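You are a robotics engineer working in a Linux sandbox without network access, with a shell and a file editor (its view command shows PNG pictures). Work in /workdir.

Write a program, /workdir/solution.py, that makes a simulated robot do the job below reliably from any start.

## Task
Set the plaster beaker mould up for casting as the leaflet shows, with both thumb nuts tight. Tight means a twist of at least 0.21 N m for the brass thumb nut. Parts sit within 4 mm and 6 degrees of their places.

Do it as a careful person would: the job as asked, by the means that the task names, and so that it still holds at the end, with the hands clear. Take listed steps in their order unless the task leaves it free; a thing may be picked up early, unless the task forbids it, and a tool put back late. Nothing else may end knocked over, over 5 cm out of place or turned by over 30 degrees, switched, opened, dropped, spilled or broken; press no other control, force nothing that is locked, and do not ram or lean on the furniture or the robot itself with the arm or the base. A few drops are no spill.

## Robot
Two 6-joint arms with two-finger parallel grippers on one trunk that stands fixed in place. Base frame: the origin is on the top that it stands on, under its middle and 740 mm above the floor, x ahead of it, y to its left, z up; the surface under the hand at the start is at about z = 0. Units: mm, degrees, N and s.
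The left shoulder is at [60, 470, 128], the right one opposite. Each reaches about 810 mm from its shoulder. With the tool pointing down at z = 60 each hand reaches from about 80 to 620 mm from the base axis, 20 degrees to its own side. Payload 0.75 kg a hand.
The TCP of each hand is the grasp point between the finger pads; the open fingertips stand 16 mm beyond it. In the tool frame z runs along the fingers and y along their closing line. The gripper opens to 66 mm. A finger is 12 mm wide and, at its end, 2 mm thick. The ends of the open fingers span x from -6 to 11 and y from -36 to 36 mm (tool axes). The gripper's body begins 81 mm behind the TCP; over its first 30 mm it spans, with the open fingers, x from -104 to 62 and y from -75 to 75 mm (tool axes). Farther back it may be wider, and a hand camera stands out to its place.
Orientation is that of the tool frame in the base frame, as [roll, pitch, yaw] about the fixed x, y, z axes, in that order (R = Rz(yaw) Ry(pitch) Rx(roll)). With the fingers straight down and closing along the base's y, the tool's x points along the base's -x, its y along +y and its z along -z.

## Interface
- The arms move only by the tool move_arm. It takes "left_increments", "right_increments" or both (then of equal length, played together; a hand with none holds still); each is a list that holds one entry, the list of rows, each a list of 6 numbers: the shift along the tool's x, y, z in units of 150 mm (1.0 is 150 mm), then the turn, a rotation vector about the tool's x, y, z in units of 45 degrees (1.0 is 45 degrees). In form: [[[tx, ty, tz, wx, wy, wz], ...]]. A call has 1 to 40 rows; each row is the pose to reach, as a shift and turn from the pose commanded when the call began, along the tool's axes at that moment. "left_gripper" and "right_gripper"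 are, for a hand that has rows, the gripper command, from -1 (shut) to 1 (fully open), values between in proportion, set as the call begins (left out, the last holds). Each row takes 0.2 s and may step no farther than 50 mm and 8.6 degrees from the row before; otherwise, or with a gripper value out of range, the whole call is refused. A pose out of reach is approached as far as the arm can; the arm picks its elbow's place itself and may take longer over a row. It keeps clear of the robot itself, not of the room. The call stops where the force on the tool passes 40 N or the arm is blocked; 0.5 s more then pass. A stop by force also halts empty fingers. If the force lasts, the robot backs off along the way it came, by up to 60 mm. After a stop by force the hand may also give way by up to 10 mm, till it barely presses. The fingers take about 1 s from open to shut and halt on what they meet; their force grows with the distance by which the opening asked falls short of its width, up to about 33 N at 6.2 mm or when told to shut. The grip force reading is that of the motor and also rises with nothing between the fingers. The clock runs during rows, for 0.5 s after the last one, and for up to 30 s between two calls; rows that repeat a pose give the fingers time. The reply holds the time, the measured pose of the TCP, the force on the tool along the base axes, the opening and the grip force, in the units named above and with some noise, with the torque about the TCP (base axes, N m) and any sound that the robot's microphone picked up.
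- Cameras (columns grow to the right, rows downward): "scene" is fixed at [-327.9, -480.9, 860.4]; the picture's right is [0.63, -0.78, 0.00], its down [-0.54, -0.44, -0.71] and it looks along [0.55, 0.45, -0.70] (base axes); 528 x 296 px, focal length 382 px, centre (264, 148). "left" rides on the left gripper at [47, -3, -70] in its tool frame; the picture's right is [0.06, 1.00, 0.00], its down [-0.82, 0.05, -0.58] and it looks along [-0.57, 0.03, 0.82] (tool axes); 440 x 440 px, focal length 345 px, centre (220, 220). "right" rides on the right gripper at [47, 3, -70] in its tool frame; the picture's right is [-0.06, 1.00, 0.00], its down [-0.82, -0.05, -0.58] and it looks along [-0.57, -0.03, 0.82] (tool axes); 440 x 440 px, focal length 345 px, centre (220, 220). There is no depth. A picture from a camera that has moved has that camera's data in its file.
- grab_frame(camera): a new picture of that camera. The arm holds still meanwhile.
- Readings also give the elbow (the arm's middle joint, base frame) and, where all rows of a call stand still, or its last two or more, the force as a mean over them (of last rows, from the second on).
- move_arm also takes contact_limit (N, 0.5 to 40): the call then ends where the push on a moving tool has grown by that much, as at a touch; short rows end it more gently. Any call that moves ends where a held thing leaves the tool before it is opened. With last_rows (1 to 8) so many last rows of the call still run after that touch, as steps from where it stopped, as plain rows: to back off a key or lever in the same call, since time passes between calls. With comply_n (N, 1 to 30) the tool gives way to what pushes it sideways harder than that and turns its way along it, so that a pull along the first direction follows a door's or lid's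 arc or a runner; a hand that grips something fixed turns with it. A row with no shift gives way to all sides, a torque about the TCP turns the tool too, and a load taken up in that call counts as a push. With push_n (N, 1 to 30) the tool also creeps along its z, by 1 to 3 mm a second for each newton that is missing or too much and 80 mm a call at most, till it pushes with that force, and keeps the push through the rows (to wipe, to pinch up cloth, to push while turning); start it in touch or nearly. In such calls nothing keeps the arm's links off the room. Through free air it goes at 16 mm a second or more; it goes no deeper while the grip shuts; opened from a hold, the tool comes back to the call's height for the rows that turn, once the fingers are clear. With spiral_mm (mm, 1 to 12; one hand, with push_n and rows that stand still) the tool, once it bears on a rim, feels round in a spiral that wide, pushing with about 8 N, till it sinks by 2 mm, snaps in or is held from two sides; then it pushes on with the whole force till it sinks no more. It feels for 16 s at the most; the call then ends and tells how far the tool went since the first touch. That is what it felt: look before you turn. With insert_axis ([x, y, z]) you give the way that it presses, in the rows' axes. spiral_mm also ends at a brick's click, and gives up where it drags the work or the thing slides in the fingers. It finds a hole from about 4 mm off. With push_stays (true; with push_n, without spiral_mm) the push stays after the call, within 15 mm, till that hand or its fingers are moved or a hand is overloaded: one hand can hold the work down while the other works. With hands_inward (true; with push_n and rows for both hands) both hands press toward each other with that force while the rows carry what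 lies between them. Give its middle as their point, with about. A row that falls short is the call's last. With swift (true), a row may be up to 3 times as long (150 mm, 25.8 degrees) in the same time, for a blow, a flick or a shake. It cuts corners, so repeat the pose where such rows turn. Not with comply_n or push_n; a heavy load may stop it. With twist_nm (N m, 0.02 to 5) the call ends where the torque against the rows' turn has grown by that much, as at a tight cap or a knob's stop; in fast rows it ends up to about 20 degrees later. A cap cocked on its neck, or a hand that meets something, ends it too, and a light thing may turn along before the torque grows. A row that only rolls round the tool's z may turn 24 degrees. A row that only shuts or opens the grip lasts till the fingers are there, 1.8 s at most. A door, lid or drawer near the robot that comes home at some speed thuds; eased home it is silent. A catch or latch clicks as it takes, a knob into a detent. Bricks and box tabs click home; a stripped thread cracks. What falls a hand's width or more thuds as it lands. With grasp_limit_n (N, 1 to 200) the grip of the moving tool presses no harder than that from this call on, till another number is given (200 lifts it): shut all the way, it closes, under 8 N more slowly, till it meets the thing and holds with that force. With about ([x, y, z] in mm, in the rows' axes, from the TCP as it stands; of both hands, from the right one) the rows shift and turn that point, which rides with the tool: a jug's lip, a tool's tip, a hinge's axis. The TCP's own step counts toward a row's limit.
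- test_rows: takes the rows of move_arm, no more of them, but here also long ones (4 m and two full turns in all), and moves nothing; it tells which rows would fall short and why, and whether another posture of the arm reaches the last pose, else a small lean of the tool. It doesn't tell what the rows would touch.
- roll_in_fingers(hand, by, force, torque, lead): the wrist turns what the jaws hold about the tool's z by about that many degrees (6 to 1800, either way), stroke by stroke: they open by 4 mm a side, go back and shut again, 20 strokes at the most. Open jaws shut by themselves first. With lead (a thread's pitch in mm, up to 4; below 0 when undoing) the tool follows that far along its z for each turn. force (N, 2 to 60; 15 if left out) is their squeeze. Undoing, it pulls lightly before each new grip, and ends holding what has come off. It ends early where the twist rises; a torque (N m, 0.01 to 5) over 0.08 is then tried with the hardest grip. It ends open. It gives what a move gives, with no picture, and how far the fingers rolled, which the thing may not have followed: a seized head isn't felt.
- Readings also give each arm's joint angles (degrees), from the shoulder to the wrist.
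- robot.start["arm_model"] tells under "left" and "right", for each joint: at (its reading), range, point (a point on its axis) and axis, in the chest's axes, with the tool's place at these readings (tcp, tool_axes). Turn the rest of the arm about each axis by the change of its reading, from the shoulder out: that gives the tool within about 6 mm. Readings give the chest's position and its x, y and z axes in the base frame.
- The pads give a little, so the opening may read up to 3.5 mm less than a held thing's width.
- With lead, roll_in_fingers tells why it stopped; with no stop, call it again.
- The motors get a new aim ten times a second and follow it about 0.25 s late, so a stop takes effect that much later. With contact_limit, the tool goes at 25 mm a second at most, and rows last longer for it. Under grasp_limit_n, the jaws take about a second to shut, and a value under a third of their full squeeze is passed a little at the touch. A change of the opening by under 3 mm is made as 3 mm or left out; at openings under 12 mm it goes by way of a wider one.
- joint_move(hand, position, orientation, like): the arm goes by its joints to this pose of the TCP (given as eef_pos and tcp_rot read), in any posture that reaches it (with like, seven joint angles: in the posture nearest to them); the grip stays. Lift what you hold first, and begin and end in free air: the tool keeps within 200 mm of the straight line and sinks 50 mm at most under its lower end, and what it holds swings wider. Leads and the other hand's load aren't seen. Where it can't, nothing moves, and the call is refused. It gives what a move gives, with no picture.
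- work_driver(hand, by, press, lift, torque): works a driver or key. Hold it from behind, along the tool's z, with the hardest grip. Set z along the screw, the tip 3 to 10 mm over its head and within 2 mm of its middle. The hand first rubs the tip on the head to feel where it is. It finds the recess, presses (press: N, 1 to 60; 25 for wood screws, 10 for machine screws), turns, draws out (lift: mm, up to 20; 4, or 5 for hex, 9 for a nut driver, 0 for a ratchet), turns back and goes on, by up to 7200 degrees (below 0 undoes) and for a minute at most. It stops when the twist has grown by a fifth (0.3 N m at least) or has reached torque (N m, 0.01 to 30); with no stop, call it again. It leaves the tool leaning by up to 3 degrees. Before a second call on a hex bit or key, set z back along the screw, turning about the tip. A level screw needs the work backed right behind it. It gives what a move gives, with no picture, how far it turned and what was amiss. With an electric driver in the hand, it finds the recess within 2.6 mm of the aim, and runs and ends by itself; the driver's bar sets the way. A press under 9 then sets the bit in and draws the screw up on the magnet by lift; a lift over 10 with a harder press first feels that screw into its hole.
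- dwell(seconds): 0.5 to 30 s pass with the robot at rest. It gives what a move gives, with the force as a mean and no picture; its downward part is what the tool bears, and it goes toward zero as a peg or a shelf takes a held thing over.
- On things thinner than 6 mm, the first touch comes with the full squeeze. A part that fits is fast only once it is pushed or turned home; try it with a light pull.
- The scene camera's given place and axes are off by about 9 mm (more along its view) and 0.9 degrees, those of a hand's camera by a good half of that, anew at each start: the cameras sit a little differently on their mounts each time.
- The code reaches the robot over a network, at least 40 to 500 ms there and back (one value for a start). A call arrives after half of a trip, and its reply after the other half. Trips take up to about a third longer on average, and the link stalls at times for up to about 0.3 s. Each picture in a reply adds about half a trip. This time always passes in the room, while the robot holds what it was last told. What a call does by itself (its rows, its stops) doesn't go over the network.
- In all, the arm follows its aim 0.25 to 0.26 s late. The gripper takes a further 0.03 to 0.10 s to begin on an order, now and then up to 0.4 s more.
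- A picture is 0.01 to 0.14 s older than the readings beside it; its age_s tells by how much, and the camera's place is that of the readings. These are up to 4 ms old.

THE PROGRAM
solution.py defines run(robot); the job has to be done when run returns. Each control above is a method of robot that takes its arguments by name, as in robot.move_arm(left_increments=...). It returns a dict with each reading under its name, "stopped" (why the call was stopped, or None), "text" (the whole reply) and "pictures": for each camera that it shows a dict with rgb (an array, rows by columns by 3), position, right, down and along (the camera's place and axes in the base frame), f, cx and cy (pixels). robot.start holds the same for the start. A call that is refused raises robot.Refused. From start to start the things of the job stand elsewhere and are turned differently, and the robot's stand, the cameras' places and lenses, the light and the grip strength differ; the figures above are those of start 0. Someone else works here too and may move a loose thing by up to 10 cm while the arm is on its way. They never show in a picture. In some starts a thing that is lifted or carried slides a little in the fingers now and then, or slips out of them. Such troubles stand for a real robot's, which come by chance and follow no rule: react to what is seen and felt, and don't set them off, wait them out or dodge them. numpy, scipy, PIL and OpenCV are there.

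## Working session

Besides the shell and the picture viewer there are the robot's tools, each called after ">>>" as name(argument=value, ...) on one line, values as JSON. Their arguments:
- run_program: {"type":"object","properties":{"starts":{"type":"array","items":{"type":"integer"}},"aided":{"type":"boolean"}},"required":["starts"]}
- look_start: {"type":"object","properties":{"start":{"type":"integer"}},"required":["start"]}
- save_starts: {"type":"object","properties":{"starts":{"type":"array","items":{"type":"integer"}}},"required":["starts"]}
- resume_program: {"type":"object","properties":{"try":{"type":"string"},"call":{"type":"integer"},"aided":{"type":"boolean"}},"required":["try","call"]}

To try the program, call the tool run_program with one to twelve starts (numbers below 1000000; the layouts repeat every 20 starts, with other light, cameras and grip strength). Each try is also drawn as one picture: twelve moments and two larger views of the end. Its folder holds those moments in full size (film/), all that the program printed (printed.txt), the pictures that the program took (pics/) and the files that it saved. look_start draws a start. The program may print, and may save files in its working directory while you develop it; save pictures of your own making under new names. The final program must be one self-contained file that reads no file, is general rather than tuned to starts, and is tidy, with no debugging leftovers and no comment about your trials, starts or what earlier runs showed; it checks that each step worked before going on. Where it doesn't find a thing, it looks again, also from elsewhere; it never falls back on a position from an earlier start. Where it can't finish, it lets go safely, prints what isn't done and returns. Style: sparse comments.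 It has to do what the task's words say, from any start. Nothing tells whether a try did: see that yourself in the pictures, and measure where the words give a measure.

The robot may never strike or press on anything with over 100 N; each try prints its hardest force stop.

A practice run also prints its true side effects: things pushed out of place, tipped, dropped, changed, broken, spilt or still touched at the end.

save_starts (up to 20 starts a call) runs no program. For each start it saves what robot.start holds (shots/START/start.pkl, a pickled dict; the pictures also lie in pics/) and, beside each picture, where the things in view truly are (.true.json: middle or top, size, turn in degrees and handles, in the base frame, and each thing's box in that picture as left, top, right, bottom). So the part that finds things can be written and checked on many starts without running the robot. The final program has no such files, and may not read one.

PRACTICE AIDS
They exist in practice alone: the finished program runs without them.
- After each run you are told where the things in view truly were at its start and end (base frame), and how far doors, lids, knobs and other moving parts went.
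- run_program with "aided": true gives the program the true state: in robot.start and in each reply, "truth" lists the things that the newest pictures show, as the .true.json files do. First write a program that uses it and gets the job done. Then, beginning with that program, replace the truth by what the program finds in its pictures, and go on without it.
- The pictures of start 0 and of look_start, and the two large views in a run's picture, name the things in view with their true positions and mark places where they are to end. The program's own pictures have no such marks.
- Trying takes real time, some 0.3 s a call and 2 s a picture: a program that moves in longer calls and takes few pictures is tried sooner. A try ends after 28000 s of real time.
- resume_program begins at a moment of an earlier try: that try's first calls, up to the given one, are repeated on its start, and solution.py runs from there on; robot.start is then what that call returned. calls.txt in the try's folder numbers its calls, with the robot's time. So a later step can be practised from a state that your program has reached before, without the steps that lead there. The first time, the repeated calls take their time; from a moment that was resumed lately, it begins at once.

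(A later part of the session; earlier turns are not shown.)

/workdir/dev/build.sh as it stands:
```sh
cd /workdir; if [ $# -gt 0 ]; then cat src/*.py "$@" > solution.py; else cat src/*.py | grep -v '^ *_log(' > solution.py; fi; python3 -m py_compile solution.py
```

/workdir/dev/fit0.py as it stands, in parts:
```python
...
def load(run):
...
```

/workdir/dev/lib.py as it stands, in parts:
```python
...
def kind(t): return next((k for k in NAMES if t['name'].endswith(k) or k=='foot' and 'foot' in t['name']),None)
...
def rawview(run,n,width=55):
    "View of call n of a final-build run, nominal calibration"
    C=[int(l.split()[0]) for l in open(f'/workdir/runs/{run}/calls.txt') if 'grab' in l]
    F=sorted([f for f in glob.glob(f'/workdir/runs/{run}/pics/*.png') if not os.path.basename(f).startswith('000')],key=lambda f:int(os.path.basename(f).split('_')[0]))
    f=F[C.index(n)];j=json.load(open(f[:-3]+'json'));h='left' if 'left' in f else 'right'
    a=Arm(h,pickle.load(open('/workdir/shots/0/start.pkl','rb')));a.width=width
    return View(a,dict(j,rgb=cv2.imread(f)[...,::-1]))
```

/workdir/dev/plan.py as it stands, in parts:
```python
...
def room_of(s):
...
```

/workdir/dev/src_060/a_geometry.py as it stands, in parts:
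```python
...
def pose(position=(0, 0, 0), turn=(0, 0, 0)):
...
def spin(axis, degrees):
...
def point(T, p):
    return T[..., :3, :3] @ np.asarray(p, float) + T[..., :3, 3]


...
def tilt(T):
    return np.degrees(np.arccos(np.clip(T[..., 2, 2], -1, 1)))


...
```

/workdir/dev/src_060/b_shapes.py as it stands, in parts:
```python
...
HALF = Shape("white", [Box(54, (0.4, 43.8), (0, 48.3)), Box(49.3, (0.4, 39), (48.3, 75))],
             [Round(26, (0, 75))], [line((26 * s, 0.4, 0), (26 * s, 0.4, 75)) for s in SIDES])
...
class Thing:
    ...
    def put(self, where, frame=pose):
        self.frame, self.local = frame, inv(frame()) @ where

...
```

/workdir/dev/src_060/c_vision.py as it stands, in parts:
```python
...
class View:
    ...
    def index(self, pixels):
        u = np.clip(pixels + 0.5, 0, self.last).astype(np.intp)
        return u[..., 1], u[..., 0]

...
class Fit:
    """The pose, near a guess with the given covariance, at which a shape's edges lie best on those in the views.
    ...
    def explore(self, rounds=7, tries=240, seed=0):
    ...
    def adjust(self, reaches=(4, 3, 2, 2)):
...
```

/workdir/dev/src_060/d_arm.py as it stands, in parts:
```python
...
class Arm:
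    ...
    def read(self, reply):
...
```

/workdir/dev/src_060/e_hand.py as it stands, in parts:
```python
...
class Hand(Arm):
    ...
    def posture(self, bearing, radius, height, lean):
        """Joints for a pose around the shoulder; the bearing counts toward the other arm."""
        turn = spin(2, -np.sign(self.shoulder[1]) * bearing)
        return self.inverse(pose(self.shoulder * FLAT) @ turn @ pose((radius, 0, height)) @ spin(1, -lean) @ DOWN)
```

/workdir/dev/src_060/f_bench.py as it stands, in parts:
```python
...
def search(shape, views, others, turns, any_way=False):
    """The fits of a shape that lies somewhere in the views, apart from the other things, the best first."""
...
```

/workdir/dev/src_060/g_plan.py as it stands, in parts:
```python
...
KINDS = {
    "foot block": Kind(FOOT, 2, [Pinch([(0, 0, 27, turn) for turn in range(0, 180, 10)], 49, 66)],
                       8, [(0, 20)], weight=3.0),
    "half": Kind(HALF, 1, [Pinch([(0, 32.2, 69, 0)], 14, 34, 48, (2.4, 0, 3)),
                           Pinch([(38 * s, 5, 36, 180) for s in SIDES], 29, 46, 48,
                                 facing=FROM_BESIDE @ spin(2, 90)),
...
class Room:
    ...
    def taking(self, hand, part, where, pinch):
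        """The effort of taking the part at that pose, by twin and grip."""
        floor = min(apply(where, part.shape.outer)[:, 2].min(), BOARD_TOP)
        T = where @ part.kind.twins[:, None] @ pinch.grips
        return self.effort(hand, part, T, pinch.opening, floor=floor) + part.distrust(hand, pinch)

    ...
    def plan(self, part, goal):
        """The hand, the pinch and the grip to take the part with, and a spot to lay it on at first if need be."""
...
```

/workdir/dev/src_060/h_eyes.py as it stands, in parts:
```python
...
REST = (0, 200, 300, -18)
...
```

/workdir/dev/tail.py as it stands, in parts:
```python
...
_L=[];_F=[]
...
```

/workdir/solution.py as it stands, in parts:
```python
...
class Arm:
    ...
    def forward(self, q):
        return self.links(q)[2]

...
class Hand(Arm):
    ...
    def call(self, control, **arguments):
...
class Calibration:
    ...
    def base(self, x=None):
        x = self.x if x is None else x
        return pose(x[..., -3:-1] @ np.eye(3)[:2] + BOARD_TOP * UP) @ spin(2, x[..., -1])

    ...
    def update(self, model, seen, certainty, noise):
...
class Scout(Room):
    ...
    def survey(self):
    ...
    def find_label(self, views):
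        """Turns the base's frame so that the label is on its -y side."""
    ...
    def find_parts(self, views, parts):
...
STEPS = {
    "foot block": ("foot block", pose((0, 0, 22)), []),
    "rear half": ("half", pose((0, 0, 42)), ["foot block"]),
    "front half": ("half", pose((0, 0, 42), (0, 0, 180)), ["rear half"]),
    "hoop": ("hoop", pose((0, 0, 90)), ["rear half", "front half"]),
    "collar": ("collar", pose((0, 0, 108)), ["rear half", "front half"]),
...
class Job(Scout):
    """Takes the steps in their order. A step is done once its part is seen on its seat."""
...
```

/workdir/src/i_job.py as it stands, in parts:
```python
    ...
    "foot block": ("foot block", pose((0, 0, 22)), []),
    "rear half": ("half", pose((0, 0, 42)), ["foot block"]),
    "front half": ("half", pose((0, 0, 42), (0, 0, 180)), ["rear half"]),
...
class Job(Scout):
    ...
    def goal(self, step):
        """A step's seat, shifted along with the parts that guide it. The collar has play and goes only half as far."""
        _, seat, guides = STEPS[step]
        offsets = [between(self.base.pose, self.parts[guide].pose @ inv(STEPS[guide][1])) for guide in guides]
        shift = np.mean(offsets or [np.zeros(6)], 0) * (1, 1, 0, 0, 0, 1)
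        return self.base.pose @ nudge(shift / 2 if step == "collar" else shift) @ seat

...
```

View /workdir/v/a.png

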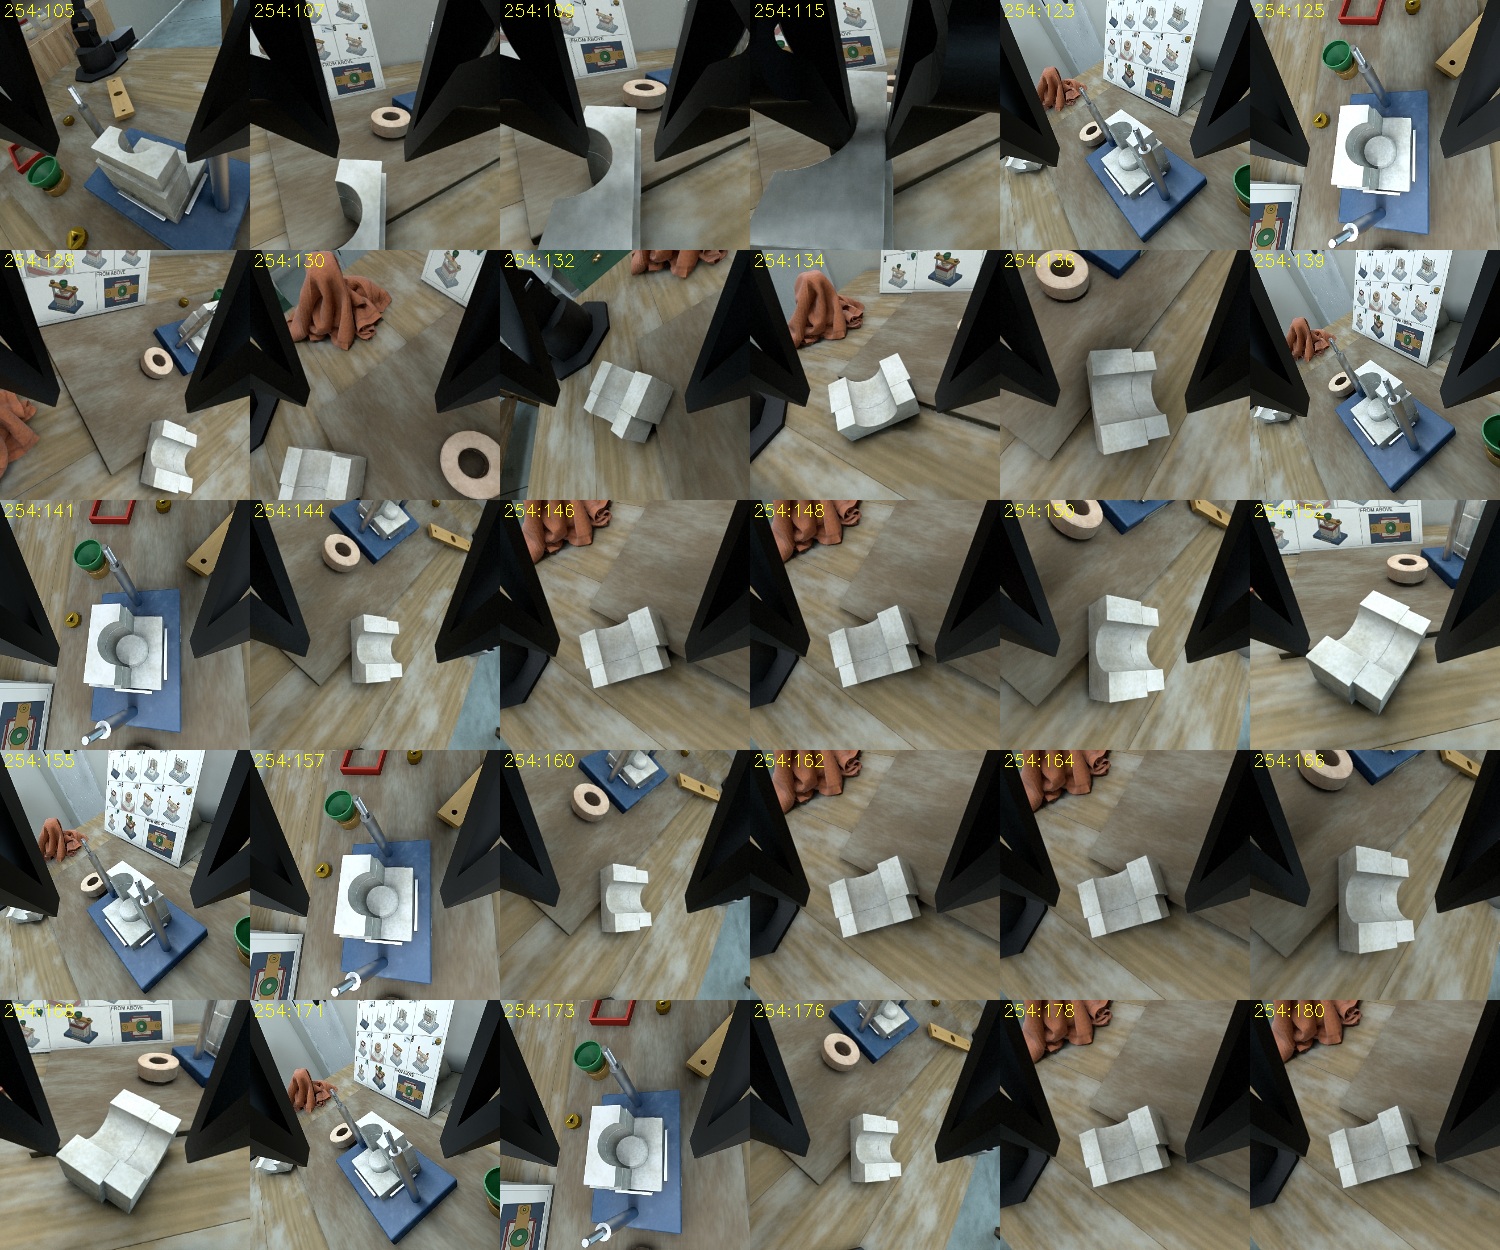

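```bash
cd /workdir; cat dev/cramped.py; cat dev/resume.py; sed -n 1,22p dev/plan.py
```

```text
# feasibility of plans for parts lying near the base
exec(open('/workdir/dev/lib.py').read())
from multiprocessing import Pool
def _log(*a,**k):pass
CASES={'fl':('funnel',spin(1,68)),'fd':('funnel',spin(1,180)),'nu':('second nut',pose()),'nd':('second nut',spin(1,180)),'ns':('second nut',spin(1,90)),'cu':('collar',pose()),'cd':('collar',spin(1,180)),'cs':('collar',spin(1,90)),'hoop':('hoop',pose()),'bar':('bar',pose()),'half':('front half',pose()),'hb':('front half',spin(0,-90))}
def one(a):
    run,case=a;J=job(run,10**4 if 0 else len(trace(run))-1);step,R=CASES[case];p=J.parts[step];rng=np.random.default_rng(int(run[-3:]));out=[]
    names=list(STEPS)
    for s in names[names.index(step)+1:]:J.parts[s].lost=True
    J.spare=2
    for h in J.hands:h.joints=h.posture(*REST)
    while len(out)<5:
        xy=rng.uniform((-200,-160),(200,160));T=spin(2,rng.uniform(0,360))@R;o=apply(T,p.shape.outer);on=(abs(xy)<(102,62)).all()
        T=J.base.pose@pose((*(xy-o.mean(0)[:2]),22*on-o[:,2].min()))@T
        g=J.gap(apply(raised(T,2),np.vstack([p.shape.outer,p.shape.inner]))[None],0,J.besides(p))[0]
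        if not 0<g<20:continue
        p.put(T);t=time.time()
        for J.spare in (2,0):
            try:h,pi,gr,sp=J.plan(p,J.goal(step));r='%d%s'%(p.kind.pinches.index(pi),'' if sp is None else '>%d'%(30*round(tilt(sp)/30)))+'s'*(J.spare==0);break
            except Trouble:r='NO%s(%d,%d|%d,%d)'%(run[-3:],*xy,*p.middle[:2])
        out.append((r+'^'*int(on),time.time()-t))
    return out
runs=[f'041_start{s}' for s in (121,122,123,124,125,128,129,131)]
with Pool(os.cpu_count()) as P:
    for c in sys.argv[1:] or CASES:
        o=sum(P.map(one,[(r,c) for r in runs]),[]);print(c,dict(Counter(r for r,_ in o)),'max %.0fs'%max(t for _,t in o))
# usage: resume.py RUN CALL script.py  -> solution.py whose run() restores the Job J and calls test(J)
import sys,pickle,base64,zlib,os
run,call,script=sys.argv[1],int(sys.argv[2]),sys.argv[3]
L=pickle.load(open(f'/workdir/runs/{run}/trace.pkl','rb'));f=[f for f in pickle.load(open(f'/workdir/runs/{run}/fits.pkl','rb')) if f['shape'] and f['n']<=call][-1]
st={k:v for k,v in L[0][2].items() if k not in('truth','text')}
blob=base64.b64encode(zlib.compress(pickle.dumps((st,f)))).decode()
open('/tmp/res.py','w').write(open(script).read()+f'''
def run(robot):
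    import base64,zlib
    st,f=_pk.loads(zlib.decompress(base64.b64decode("{blob}")));robot.start=st;_L[0]=('start',{{}},dict(st,resumed=len(_L[0][2].get('pictures') or ()) and list(_L[0][2]['pictures'])))
    H=[Hand(robot,s) for s in('left','right')];H[0].other,H[1].other=H[::-1];J=Job(H);C=J.calibration;C.x[:]=f['cal'];C.doubt=f.get('caldoubt',C.doubt*1e-4);J.level=f.get('level',[])
    for h,b in zip(H,f['balance']):h.balance=b
    H[0].call('dwell',seconds=.5);P=list(J.parts.items())
    for h in H:h.aim=h.forward(h.joints)
    for s,T in f['things']:
        sh=globals()[s]
        if s==f['shape'] and norm(T-f['guess'])<1e-6:T=f['pose']
        if sh is BASE:t=J.base
        elif P and P[0][1].shape is sh:
            k,t=P.pop(0);t.put(T);t.lost=False
            if T[2,3]>28 and norm((T-J.base.pose)[:2,3])<100:t.put(T,J.base.frame)
        else:t=Thing(sh,T)
        J.things.append(t)
    for k in STEPS:
        if max(J.offset(k))>4:break
        J.done.add(k)
    test(J)
''')
os.system('sh /workdir/dev/build.sh /tmp/res.py dev/tail.py')
exec(open('/workdir/dev/lib.py').read())
NM={'foot':'foot block','slip funnel':'funnel'}
class Rb: pass
def room_of(s):
    r=Rb();r.start=pickle.load(open(f'/workdir/shots/{s}/start.pkl','rb'));H=[Hand(r,h) for h in('left','right')]
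    R=Job(H);tr=truth(s);bd=[t for t in tr if 'board' in t['name']][0]['centre'];R.things=[R.base]+list(R.parts.values())
    for t in tr:
        c=np.array(t['centre']);k=kind(t)
        if 'clamp base' in t['name']: R.calibration.x[-3:]=*c[:2],t['yaw'];R.level+=list(apply(R.base.pose,PLATE.inner)[:,:2])
        elif 'leaflet' in t['name']: R.things.append(Thing(LEAFLET,pose(c-(96,0,133))@spin(1,27)))
        elif k:
            d=c[:2]-bd[:2];o=abs(d)-(160,370);i=o.argmax();out=np.zeros(3);out[i]=np.sign(d[i])
            T=pose(c,np.cross(UP,out)*t['tilt'])@spin(2,t['yaw'])@pose(-NAMES[k].middle)
            if k=='ring':R.things.append(Thing(RING,T))
            else: next(p for p in R.parts.values() if p.lost and p.name==NM.get(k,k)).found(T)
            if t['tilt']<3 and T[2,3]>8:R.level.append(c[:2])
    return R
def px(p):return tuple(np.int32([(500-p[1])*.45,(620-p[0])*.45]))
if __name__=='__main__':
  I=[]
  for s in range(20):
    R=room_of(s);o=[];t0=time.time();tr=0;im=np.full((280,450,3),255,np.uint8)
```

```bash
cd /workdir; cat > /tmp/g.py <<'E'
__name__='x'
exec(open('/workdir/dev/plan.py').read())
V=[rawview('060_start254',n,66) for n in(148,150,152)]
f=search(HALF,V,[],KINDS['half'].turns,True)[0];T=f.pose;T=pose(np.array([187,240,29])-point(T,HALF.middle))@T
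print(f.quality,tilt(T),T.round(2));pickle.dump(T,open('/tmp/T254.pkl','wb'))
J=room_of(14);p=J.parts['front half'];p.put(T)
for s in('foot block','rear half'):J.parts[s].put(J.goal(s))
for h in J.hands:h.joints=h.posture(*REST)
for J.spare in(3,0):
    for h in J.hands:print(h.side,[(int(np.isfinite(t).sum()),round(float(t.min()),1)) for t in (J.taking(h,p,T,pi) for pi in p.kind.pinches)])
    try:h,pi,gr,sp=J.plan(p,J.goal('front half'));print(h.side,p.kind.pinches.index(pi),sp is not None and tilt(sp))
    except Trouble as e:print(e)
E
python3 /tmp/g.py
```

```text
0.689980485817147 10.924605677059946 [[ -0.98  -0.09   0.18 182.26]
 [  0.1   -0.99   0.06 259.74]
 [  0.17   0.08   0.98  -9.5 ]
 [  0.     0.     0.     1.  ]]
left [(34, 0.9), (2, 8.4), (0, inf), (0, inf), (8, 3.1)]
right [(0, inf), (0, inf), (0, inf), (0, inf), (0, inf)]
left 0 False
left [(34, 0.9), (2, 7.5), (0, inf), (1, 10.1), (10, 3.0)]
right [(0, inf), (0, inf), (0, inf), (0, inf), (0, inf)]
left 0 False
```

```bash
cd /workdir; python3 - <<'E'
s=open('/tmp/g.py').read()
s=s.replace("f=search(HALF,V,[],KINDS['half'].turns,True)[0]","f=max((Fit(HALF,V[2:],pose((187,240,29))@spin(2,a)@spin(0,-95)@pose(-HALF.middle),[9,9,9,8,8,8]).explore(seed=k).adjust() for a in range(0,360,15) for k in range(2)),key=lambda f:f.quality)")
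open('/tmp/g.py','w').write(s)
E
python3 /tmp/g.py
```

```text
0.9204779518401678 95.2493681146232 [[ -0.73   0.16  -0.66 208.47]
 [  0.67  -0.02  -0.74 268.21]
 [ -0.13  -0.99  -0.09  54.25]
 [  0.     0.     0.     1.  ]]
left [(0, inf), (65, 1.3), (0, inf), (0, inf), (0, inf)]
right [(0, inf), (2, 8.2), (0, inf), (0, inf), (0, inf)]
right 1 0.0
left [(0, inf), (67, 1.2), (0, inf), (0, inf), (0, inf)]
right [(0, inf), (4, 7.9), (0, inf), (0, inf), (0, inf)]
right 1 0.0
```

```bash
cd /workdir; cat > dev/fresh.py <<'E'
# usage: fresh.py START NDONE -> solution.py for resume_program on a final-build try: surveys anew, takes the first NDONE steps as done
import sys,pickle,base64,zlib,os
st=pickle.load(open(f'/workdir/shots/{sys.argv[1]}/start.pkl','rb'));st['pictures']={k:{a:b for a,b in p.items() if a!='rgb'} for k,p in st['pictures'].items()};st.pop('text',0)
blob=base64.b64encode(zlib.compress(pickle.dumps(st))).decode()
open('/tmp/res.py','w').write(f'''
def _look(J):
    V=J.survey();J.find_label(V);S=list(STEPS)
    for k in S[:{sys.argv[2]}]:
        p=J.parts[k];p.put(J.goal(k),J.base.frame);p.lost=False;J.things.append(p);J.done.add(k)
    J.find_parts(V,[J.parts[k] for k in S[{sys.argv[2]}:]])
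    for k in S[{sys.argv[2]}+1:]:del STEPS[k];STEPS_ALL[k]=1
_S0=dict(STEPS);STEPS_ALL={{}}
def _look2(J):
    _look(J);STEPS.update(_S0)
Job.look_round=_look2
Job.pending=lambda J:[s for s in STEPS if s not in J.done and s not in STEPS_ALL]
MOST_TRIES=12
_r0=run
def run(robot):
    import base64,zlib
    st=_pk.loads(zlib.decompress(base64.b64decode("{blob}")));robot.start=st;_L[0]=('start',{{}},dict(st,resumed=list(_L[0][2].get('pictures') or ())))
    s0=Job.survey
    def s1(J):
        J.hands[0].call('dwell',seconds=.5)
        for h in J.hands:h.aim=h.forward(h.joints)
        return s0(J)
    Job.survey=s1;_r0(robot)
''')
os.system('sh /workdir/dev/build.sh /tmp/res.py dev/tail.py')
E
```

```text
(no output)
```

>>> save_starts(starts=[254])

```text
shots/254: start.pkl, pics/000_scene.true.json, pics/000_right.true.json, pics/000_left.true.json
```

```bash
cd /workdir; python3 dev/fresh.py 254 2; tail -c 300 solution.py | head -3
```

```text
obot))
    except Exception: print(*[f"{f.name}:{f.lineno}" for f in _tb.extract_tb(__import__("sys").exc_info()[2])][2:],_tb.format_exc().strip().split("\n")[-1][:200])
    finally: open('log.txt','w').write('\n'.join(_T)+'\n');_pk.dump(_L,open('trace.pkl','wb'));_pk.dump(_F,open('fits.pkl','wb'))
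```

>>> resume_program(try="060_start254", call=122)

```text
start 254: the program ran to its end; ended at 712 s after 157 calls; force stops 0; side effects: none; picture: runs/062_start254/film.png
truly, at the start (base frame, mm): mould clamp base middle [375.0, -25.0, 101.0], turned -90.0 degrees; plaster foot block middle [460.0, 265.0, 29.0], turned -90.0 degrees; plaster mould half middle [344.0, 354.0, 48.0], turned -93.0 degrees; plaster mould half middle [201.0, 286.0, 47.0], turned 147.0 degrees; mould hoop middle [440.0, -363.0, 21.0], turned 78.0 degrees; plaster pouring collar middle [359.0, 146.0, 28.0], turned -26.0 degrees; wooden clamp bar middle [210.0, -250.0, 17.0], turned 50.0 degrees; slip funnel middle [465.0, -200.0, 43.0], turned -90.0 degrees; brass thumb nut middle [506.0, -87.0, 21.0], turned 13.0 degrees; brass thumb nut middle [334.0, -324.0, 21.0], turned 72.0 degrees; mould board middle [375.0, -25.0, 6.0], turned -90.0 degrees; wooden funnel ring middle [465.0, -200.0, 24.0], turned -90.0 degrees; mould leaflet middle [640.0, 245.0, 133.0], turned -90.0 degrees
truly, at the end (base frame, mm): mould clamp base middle [375.0, -25.0, 101.0], turned -90.0 degrees; plaster foot block middle [375.0, -26.0, 51.0], turned -90.0 degrees; plaster mould half middle [397.0, -26.0, 92.0], turned -90.0 degrees; plaster mould half middle [187.0, 240.0, 29.0], turned 135.0 degrees; mould hoop middle [440.0, -363.0, 21.0], turned 78.0 degrees; plaster pouring collar middle [359.0, 146.0, 28.0], turned -26.0 degrees; wooden clamp bar middle [210.0, -250.0, 17.0], turned 50.0 degrees; slip funnel middle [465.0, -200.0, 43.0], turned -90.0 degrees; brass thumb nut middle [334.0, -324.0, 21.0], turned 72.0 degrees; orange t-shirt middle [359.0,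 521.0, 35.0], its own corners (two of the hem, then the upper outer ends) [[279.0, 526.0, 2.0], [356.0, 545.0, 2.0], [376.0, 421.0, 1.0], [299.0, 593.0, 3.0]], the middle of its top edge [452.0, 469.0, 2.0], 18% lying open; wooden funnel ring middle [465.0, -200.0, 24.0], turned -90.0 degrees
<76 found [185 244  33] 97><77 ! there is no free way><92 found [186 244  31] 97><93 ! there is no free way><108 found [186 243  32] 97><109 ! there is no free way><124 found [187 244  31] 96><125 ! there is no free way><140 found [186 244  32] 97><141 ! there is no free way><156 found [186 244  31] 97><157 ! there is no free way><157 >Stopped: the front half can't be brought home.
Not done: front half.
```

```bash
cd /workdir && sh dev/build.sh && cmp solution.py dev/solution_060.py && echo same; ls src dev; wc -l src/*
```

```text
same
dev:
base0.py
base1.py
build.sh
cal.py
chaos.py
cmp.py
cramped.py
drift.py
ed.py
find.py
fit0.py
fresh.py
halves.py
held.py
hoops.py
hunt.py
knock.py
lead.py
lib.py
log.py
margin.py
mont.py
moved.py
pics.py
plan.py
probe.py
rec.py
reg.py
reheld.py
rel.py
rests.py
resume.py
show.py
solution_038.py
solution_045.py
solution_050.py
solution_052.py
solution_059.py
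solution_060.py
src_038
src_045
src_050
src_052
src_059
src_060
stiff.py
t_noise.py
t_steer.py
t_survey.py
tail.py

src:
a_geometry.py
b_shapes.py
c_vision.py
d_arm.py
e_hand.py
f_bench.py
g_plan.py
h_eyes.py
i_job.py
    92 src/a_geometry.py
   202 src/b_shapes.py
   247 src/c_vision.py
   105 src/d_arm.py
   159 src/e_hand.py
   206 src/f_bench.py
   322 src/g_plan.py
   246 src/h_eyes.py
   436 src/i_job.py
  2015 total
Tidied after 037 (ramp, Knock). Next: final build unaided
Run 038 UNAIDED final build (=dev/solution_038.py, dev/src_038): 100,102,104,105,106,107,113,115,116,119: 9/10; 107 failed (foot z51, halves 3 mm ajar, hoop never on), no force stops
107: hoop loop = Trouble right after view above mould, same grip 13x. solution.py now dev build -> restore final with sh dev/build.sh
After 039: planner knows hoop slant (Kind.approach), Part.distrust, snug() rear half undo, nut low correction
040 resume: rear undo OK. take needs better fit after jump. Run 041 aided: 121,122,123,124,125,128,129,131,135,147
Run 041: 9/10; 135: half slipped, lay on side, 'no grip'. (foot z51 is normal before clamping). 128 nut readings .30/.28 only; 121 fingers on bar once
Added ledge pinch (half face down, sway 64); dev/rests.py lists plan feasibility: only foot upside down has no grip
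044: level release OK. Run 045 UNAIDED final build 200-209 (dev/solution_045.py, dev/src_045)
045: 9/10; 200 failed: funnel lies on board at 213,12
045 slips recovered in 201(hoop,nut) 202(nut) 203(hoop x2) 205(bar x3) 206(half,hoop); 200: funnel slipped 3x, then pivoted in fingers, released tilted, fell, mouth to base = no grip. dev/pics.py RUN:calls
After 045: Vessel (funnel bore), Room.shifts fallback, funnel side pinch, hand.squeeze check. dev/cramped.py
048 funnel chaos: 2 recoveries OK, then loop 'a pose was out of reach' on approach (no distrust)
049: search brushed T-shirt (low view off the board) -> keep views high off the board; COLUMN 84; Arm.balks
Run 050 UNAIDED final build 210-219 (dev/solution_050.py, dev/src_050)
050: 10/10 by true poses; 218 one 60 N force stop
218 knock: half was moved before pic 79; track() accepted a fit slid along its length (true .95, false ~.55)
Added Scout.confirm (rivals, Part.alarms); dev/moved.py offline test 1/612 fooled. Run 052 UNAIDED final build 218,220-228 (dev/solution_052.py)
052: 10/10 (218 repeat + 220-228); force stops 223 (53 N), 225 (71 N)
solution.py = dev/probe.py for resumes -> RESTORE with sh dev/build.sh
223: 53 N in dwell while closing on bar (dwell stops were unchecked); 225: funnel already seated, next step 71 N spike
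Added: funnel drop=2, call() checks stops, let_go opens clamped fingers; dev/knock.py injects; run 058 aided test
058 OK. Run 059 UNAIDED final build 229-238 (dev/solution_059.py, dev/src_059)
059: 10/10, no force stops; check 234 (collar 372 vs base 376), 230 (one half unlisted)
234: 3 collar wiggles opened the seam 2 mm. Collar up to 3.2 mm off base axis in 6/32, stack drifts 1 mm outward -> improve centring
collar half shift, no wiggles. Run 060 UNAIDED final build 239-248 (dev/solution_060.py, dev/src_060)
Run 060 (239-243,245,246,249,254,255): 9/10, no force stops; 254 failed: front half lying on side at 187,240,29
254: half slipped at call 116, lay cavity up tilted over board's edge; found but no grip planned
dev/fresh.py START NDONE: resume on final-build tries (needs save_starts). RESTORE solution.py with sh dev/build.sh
```

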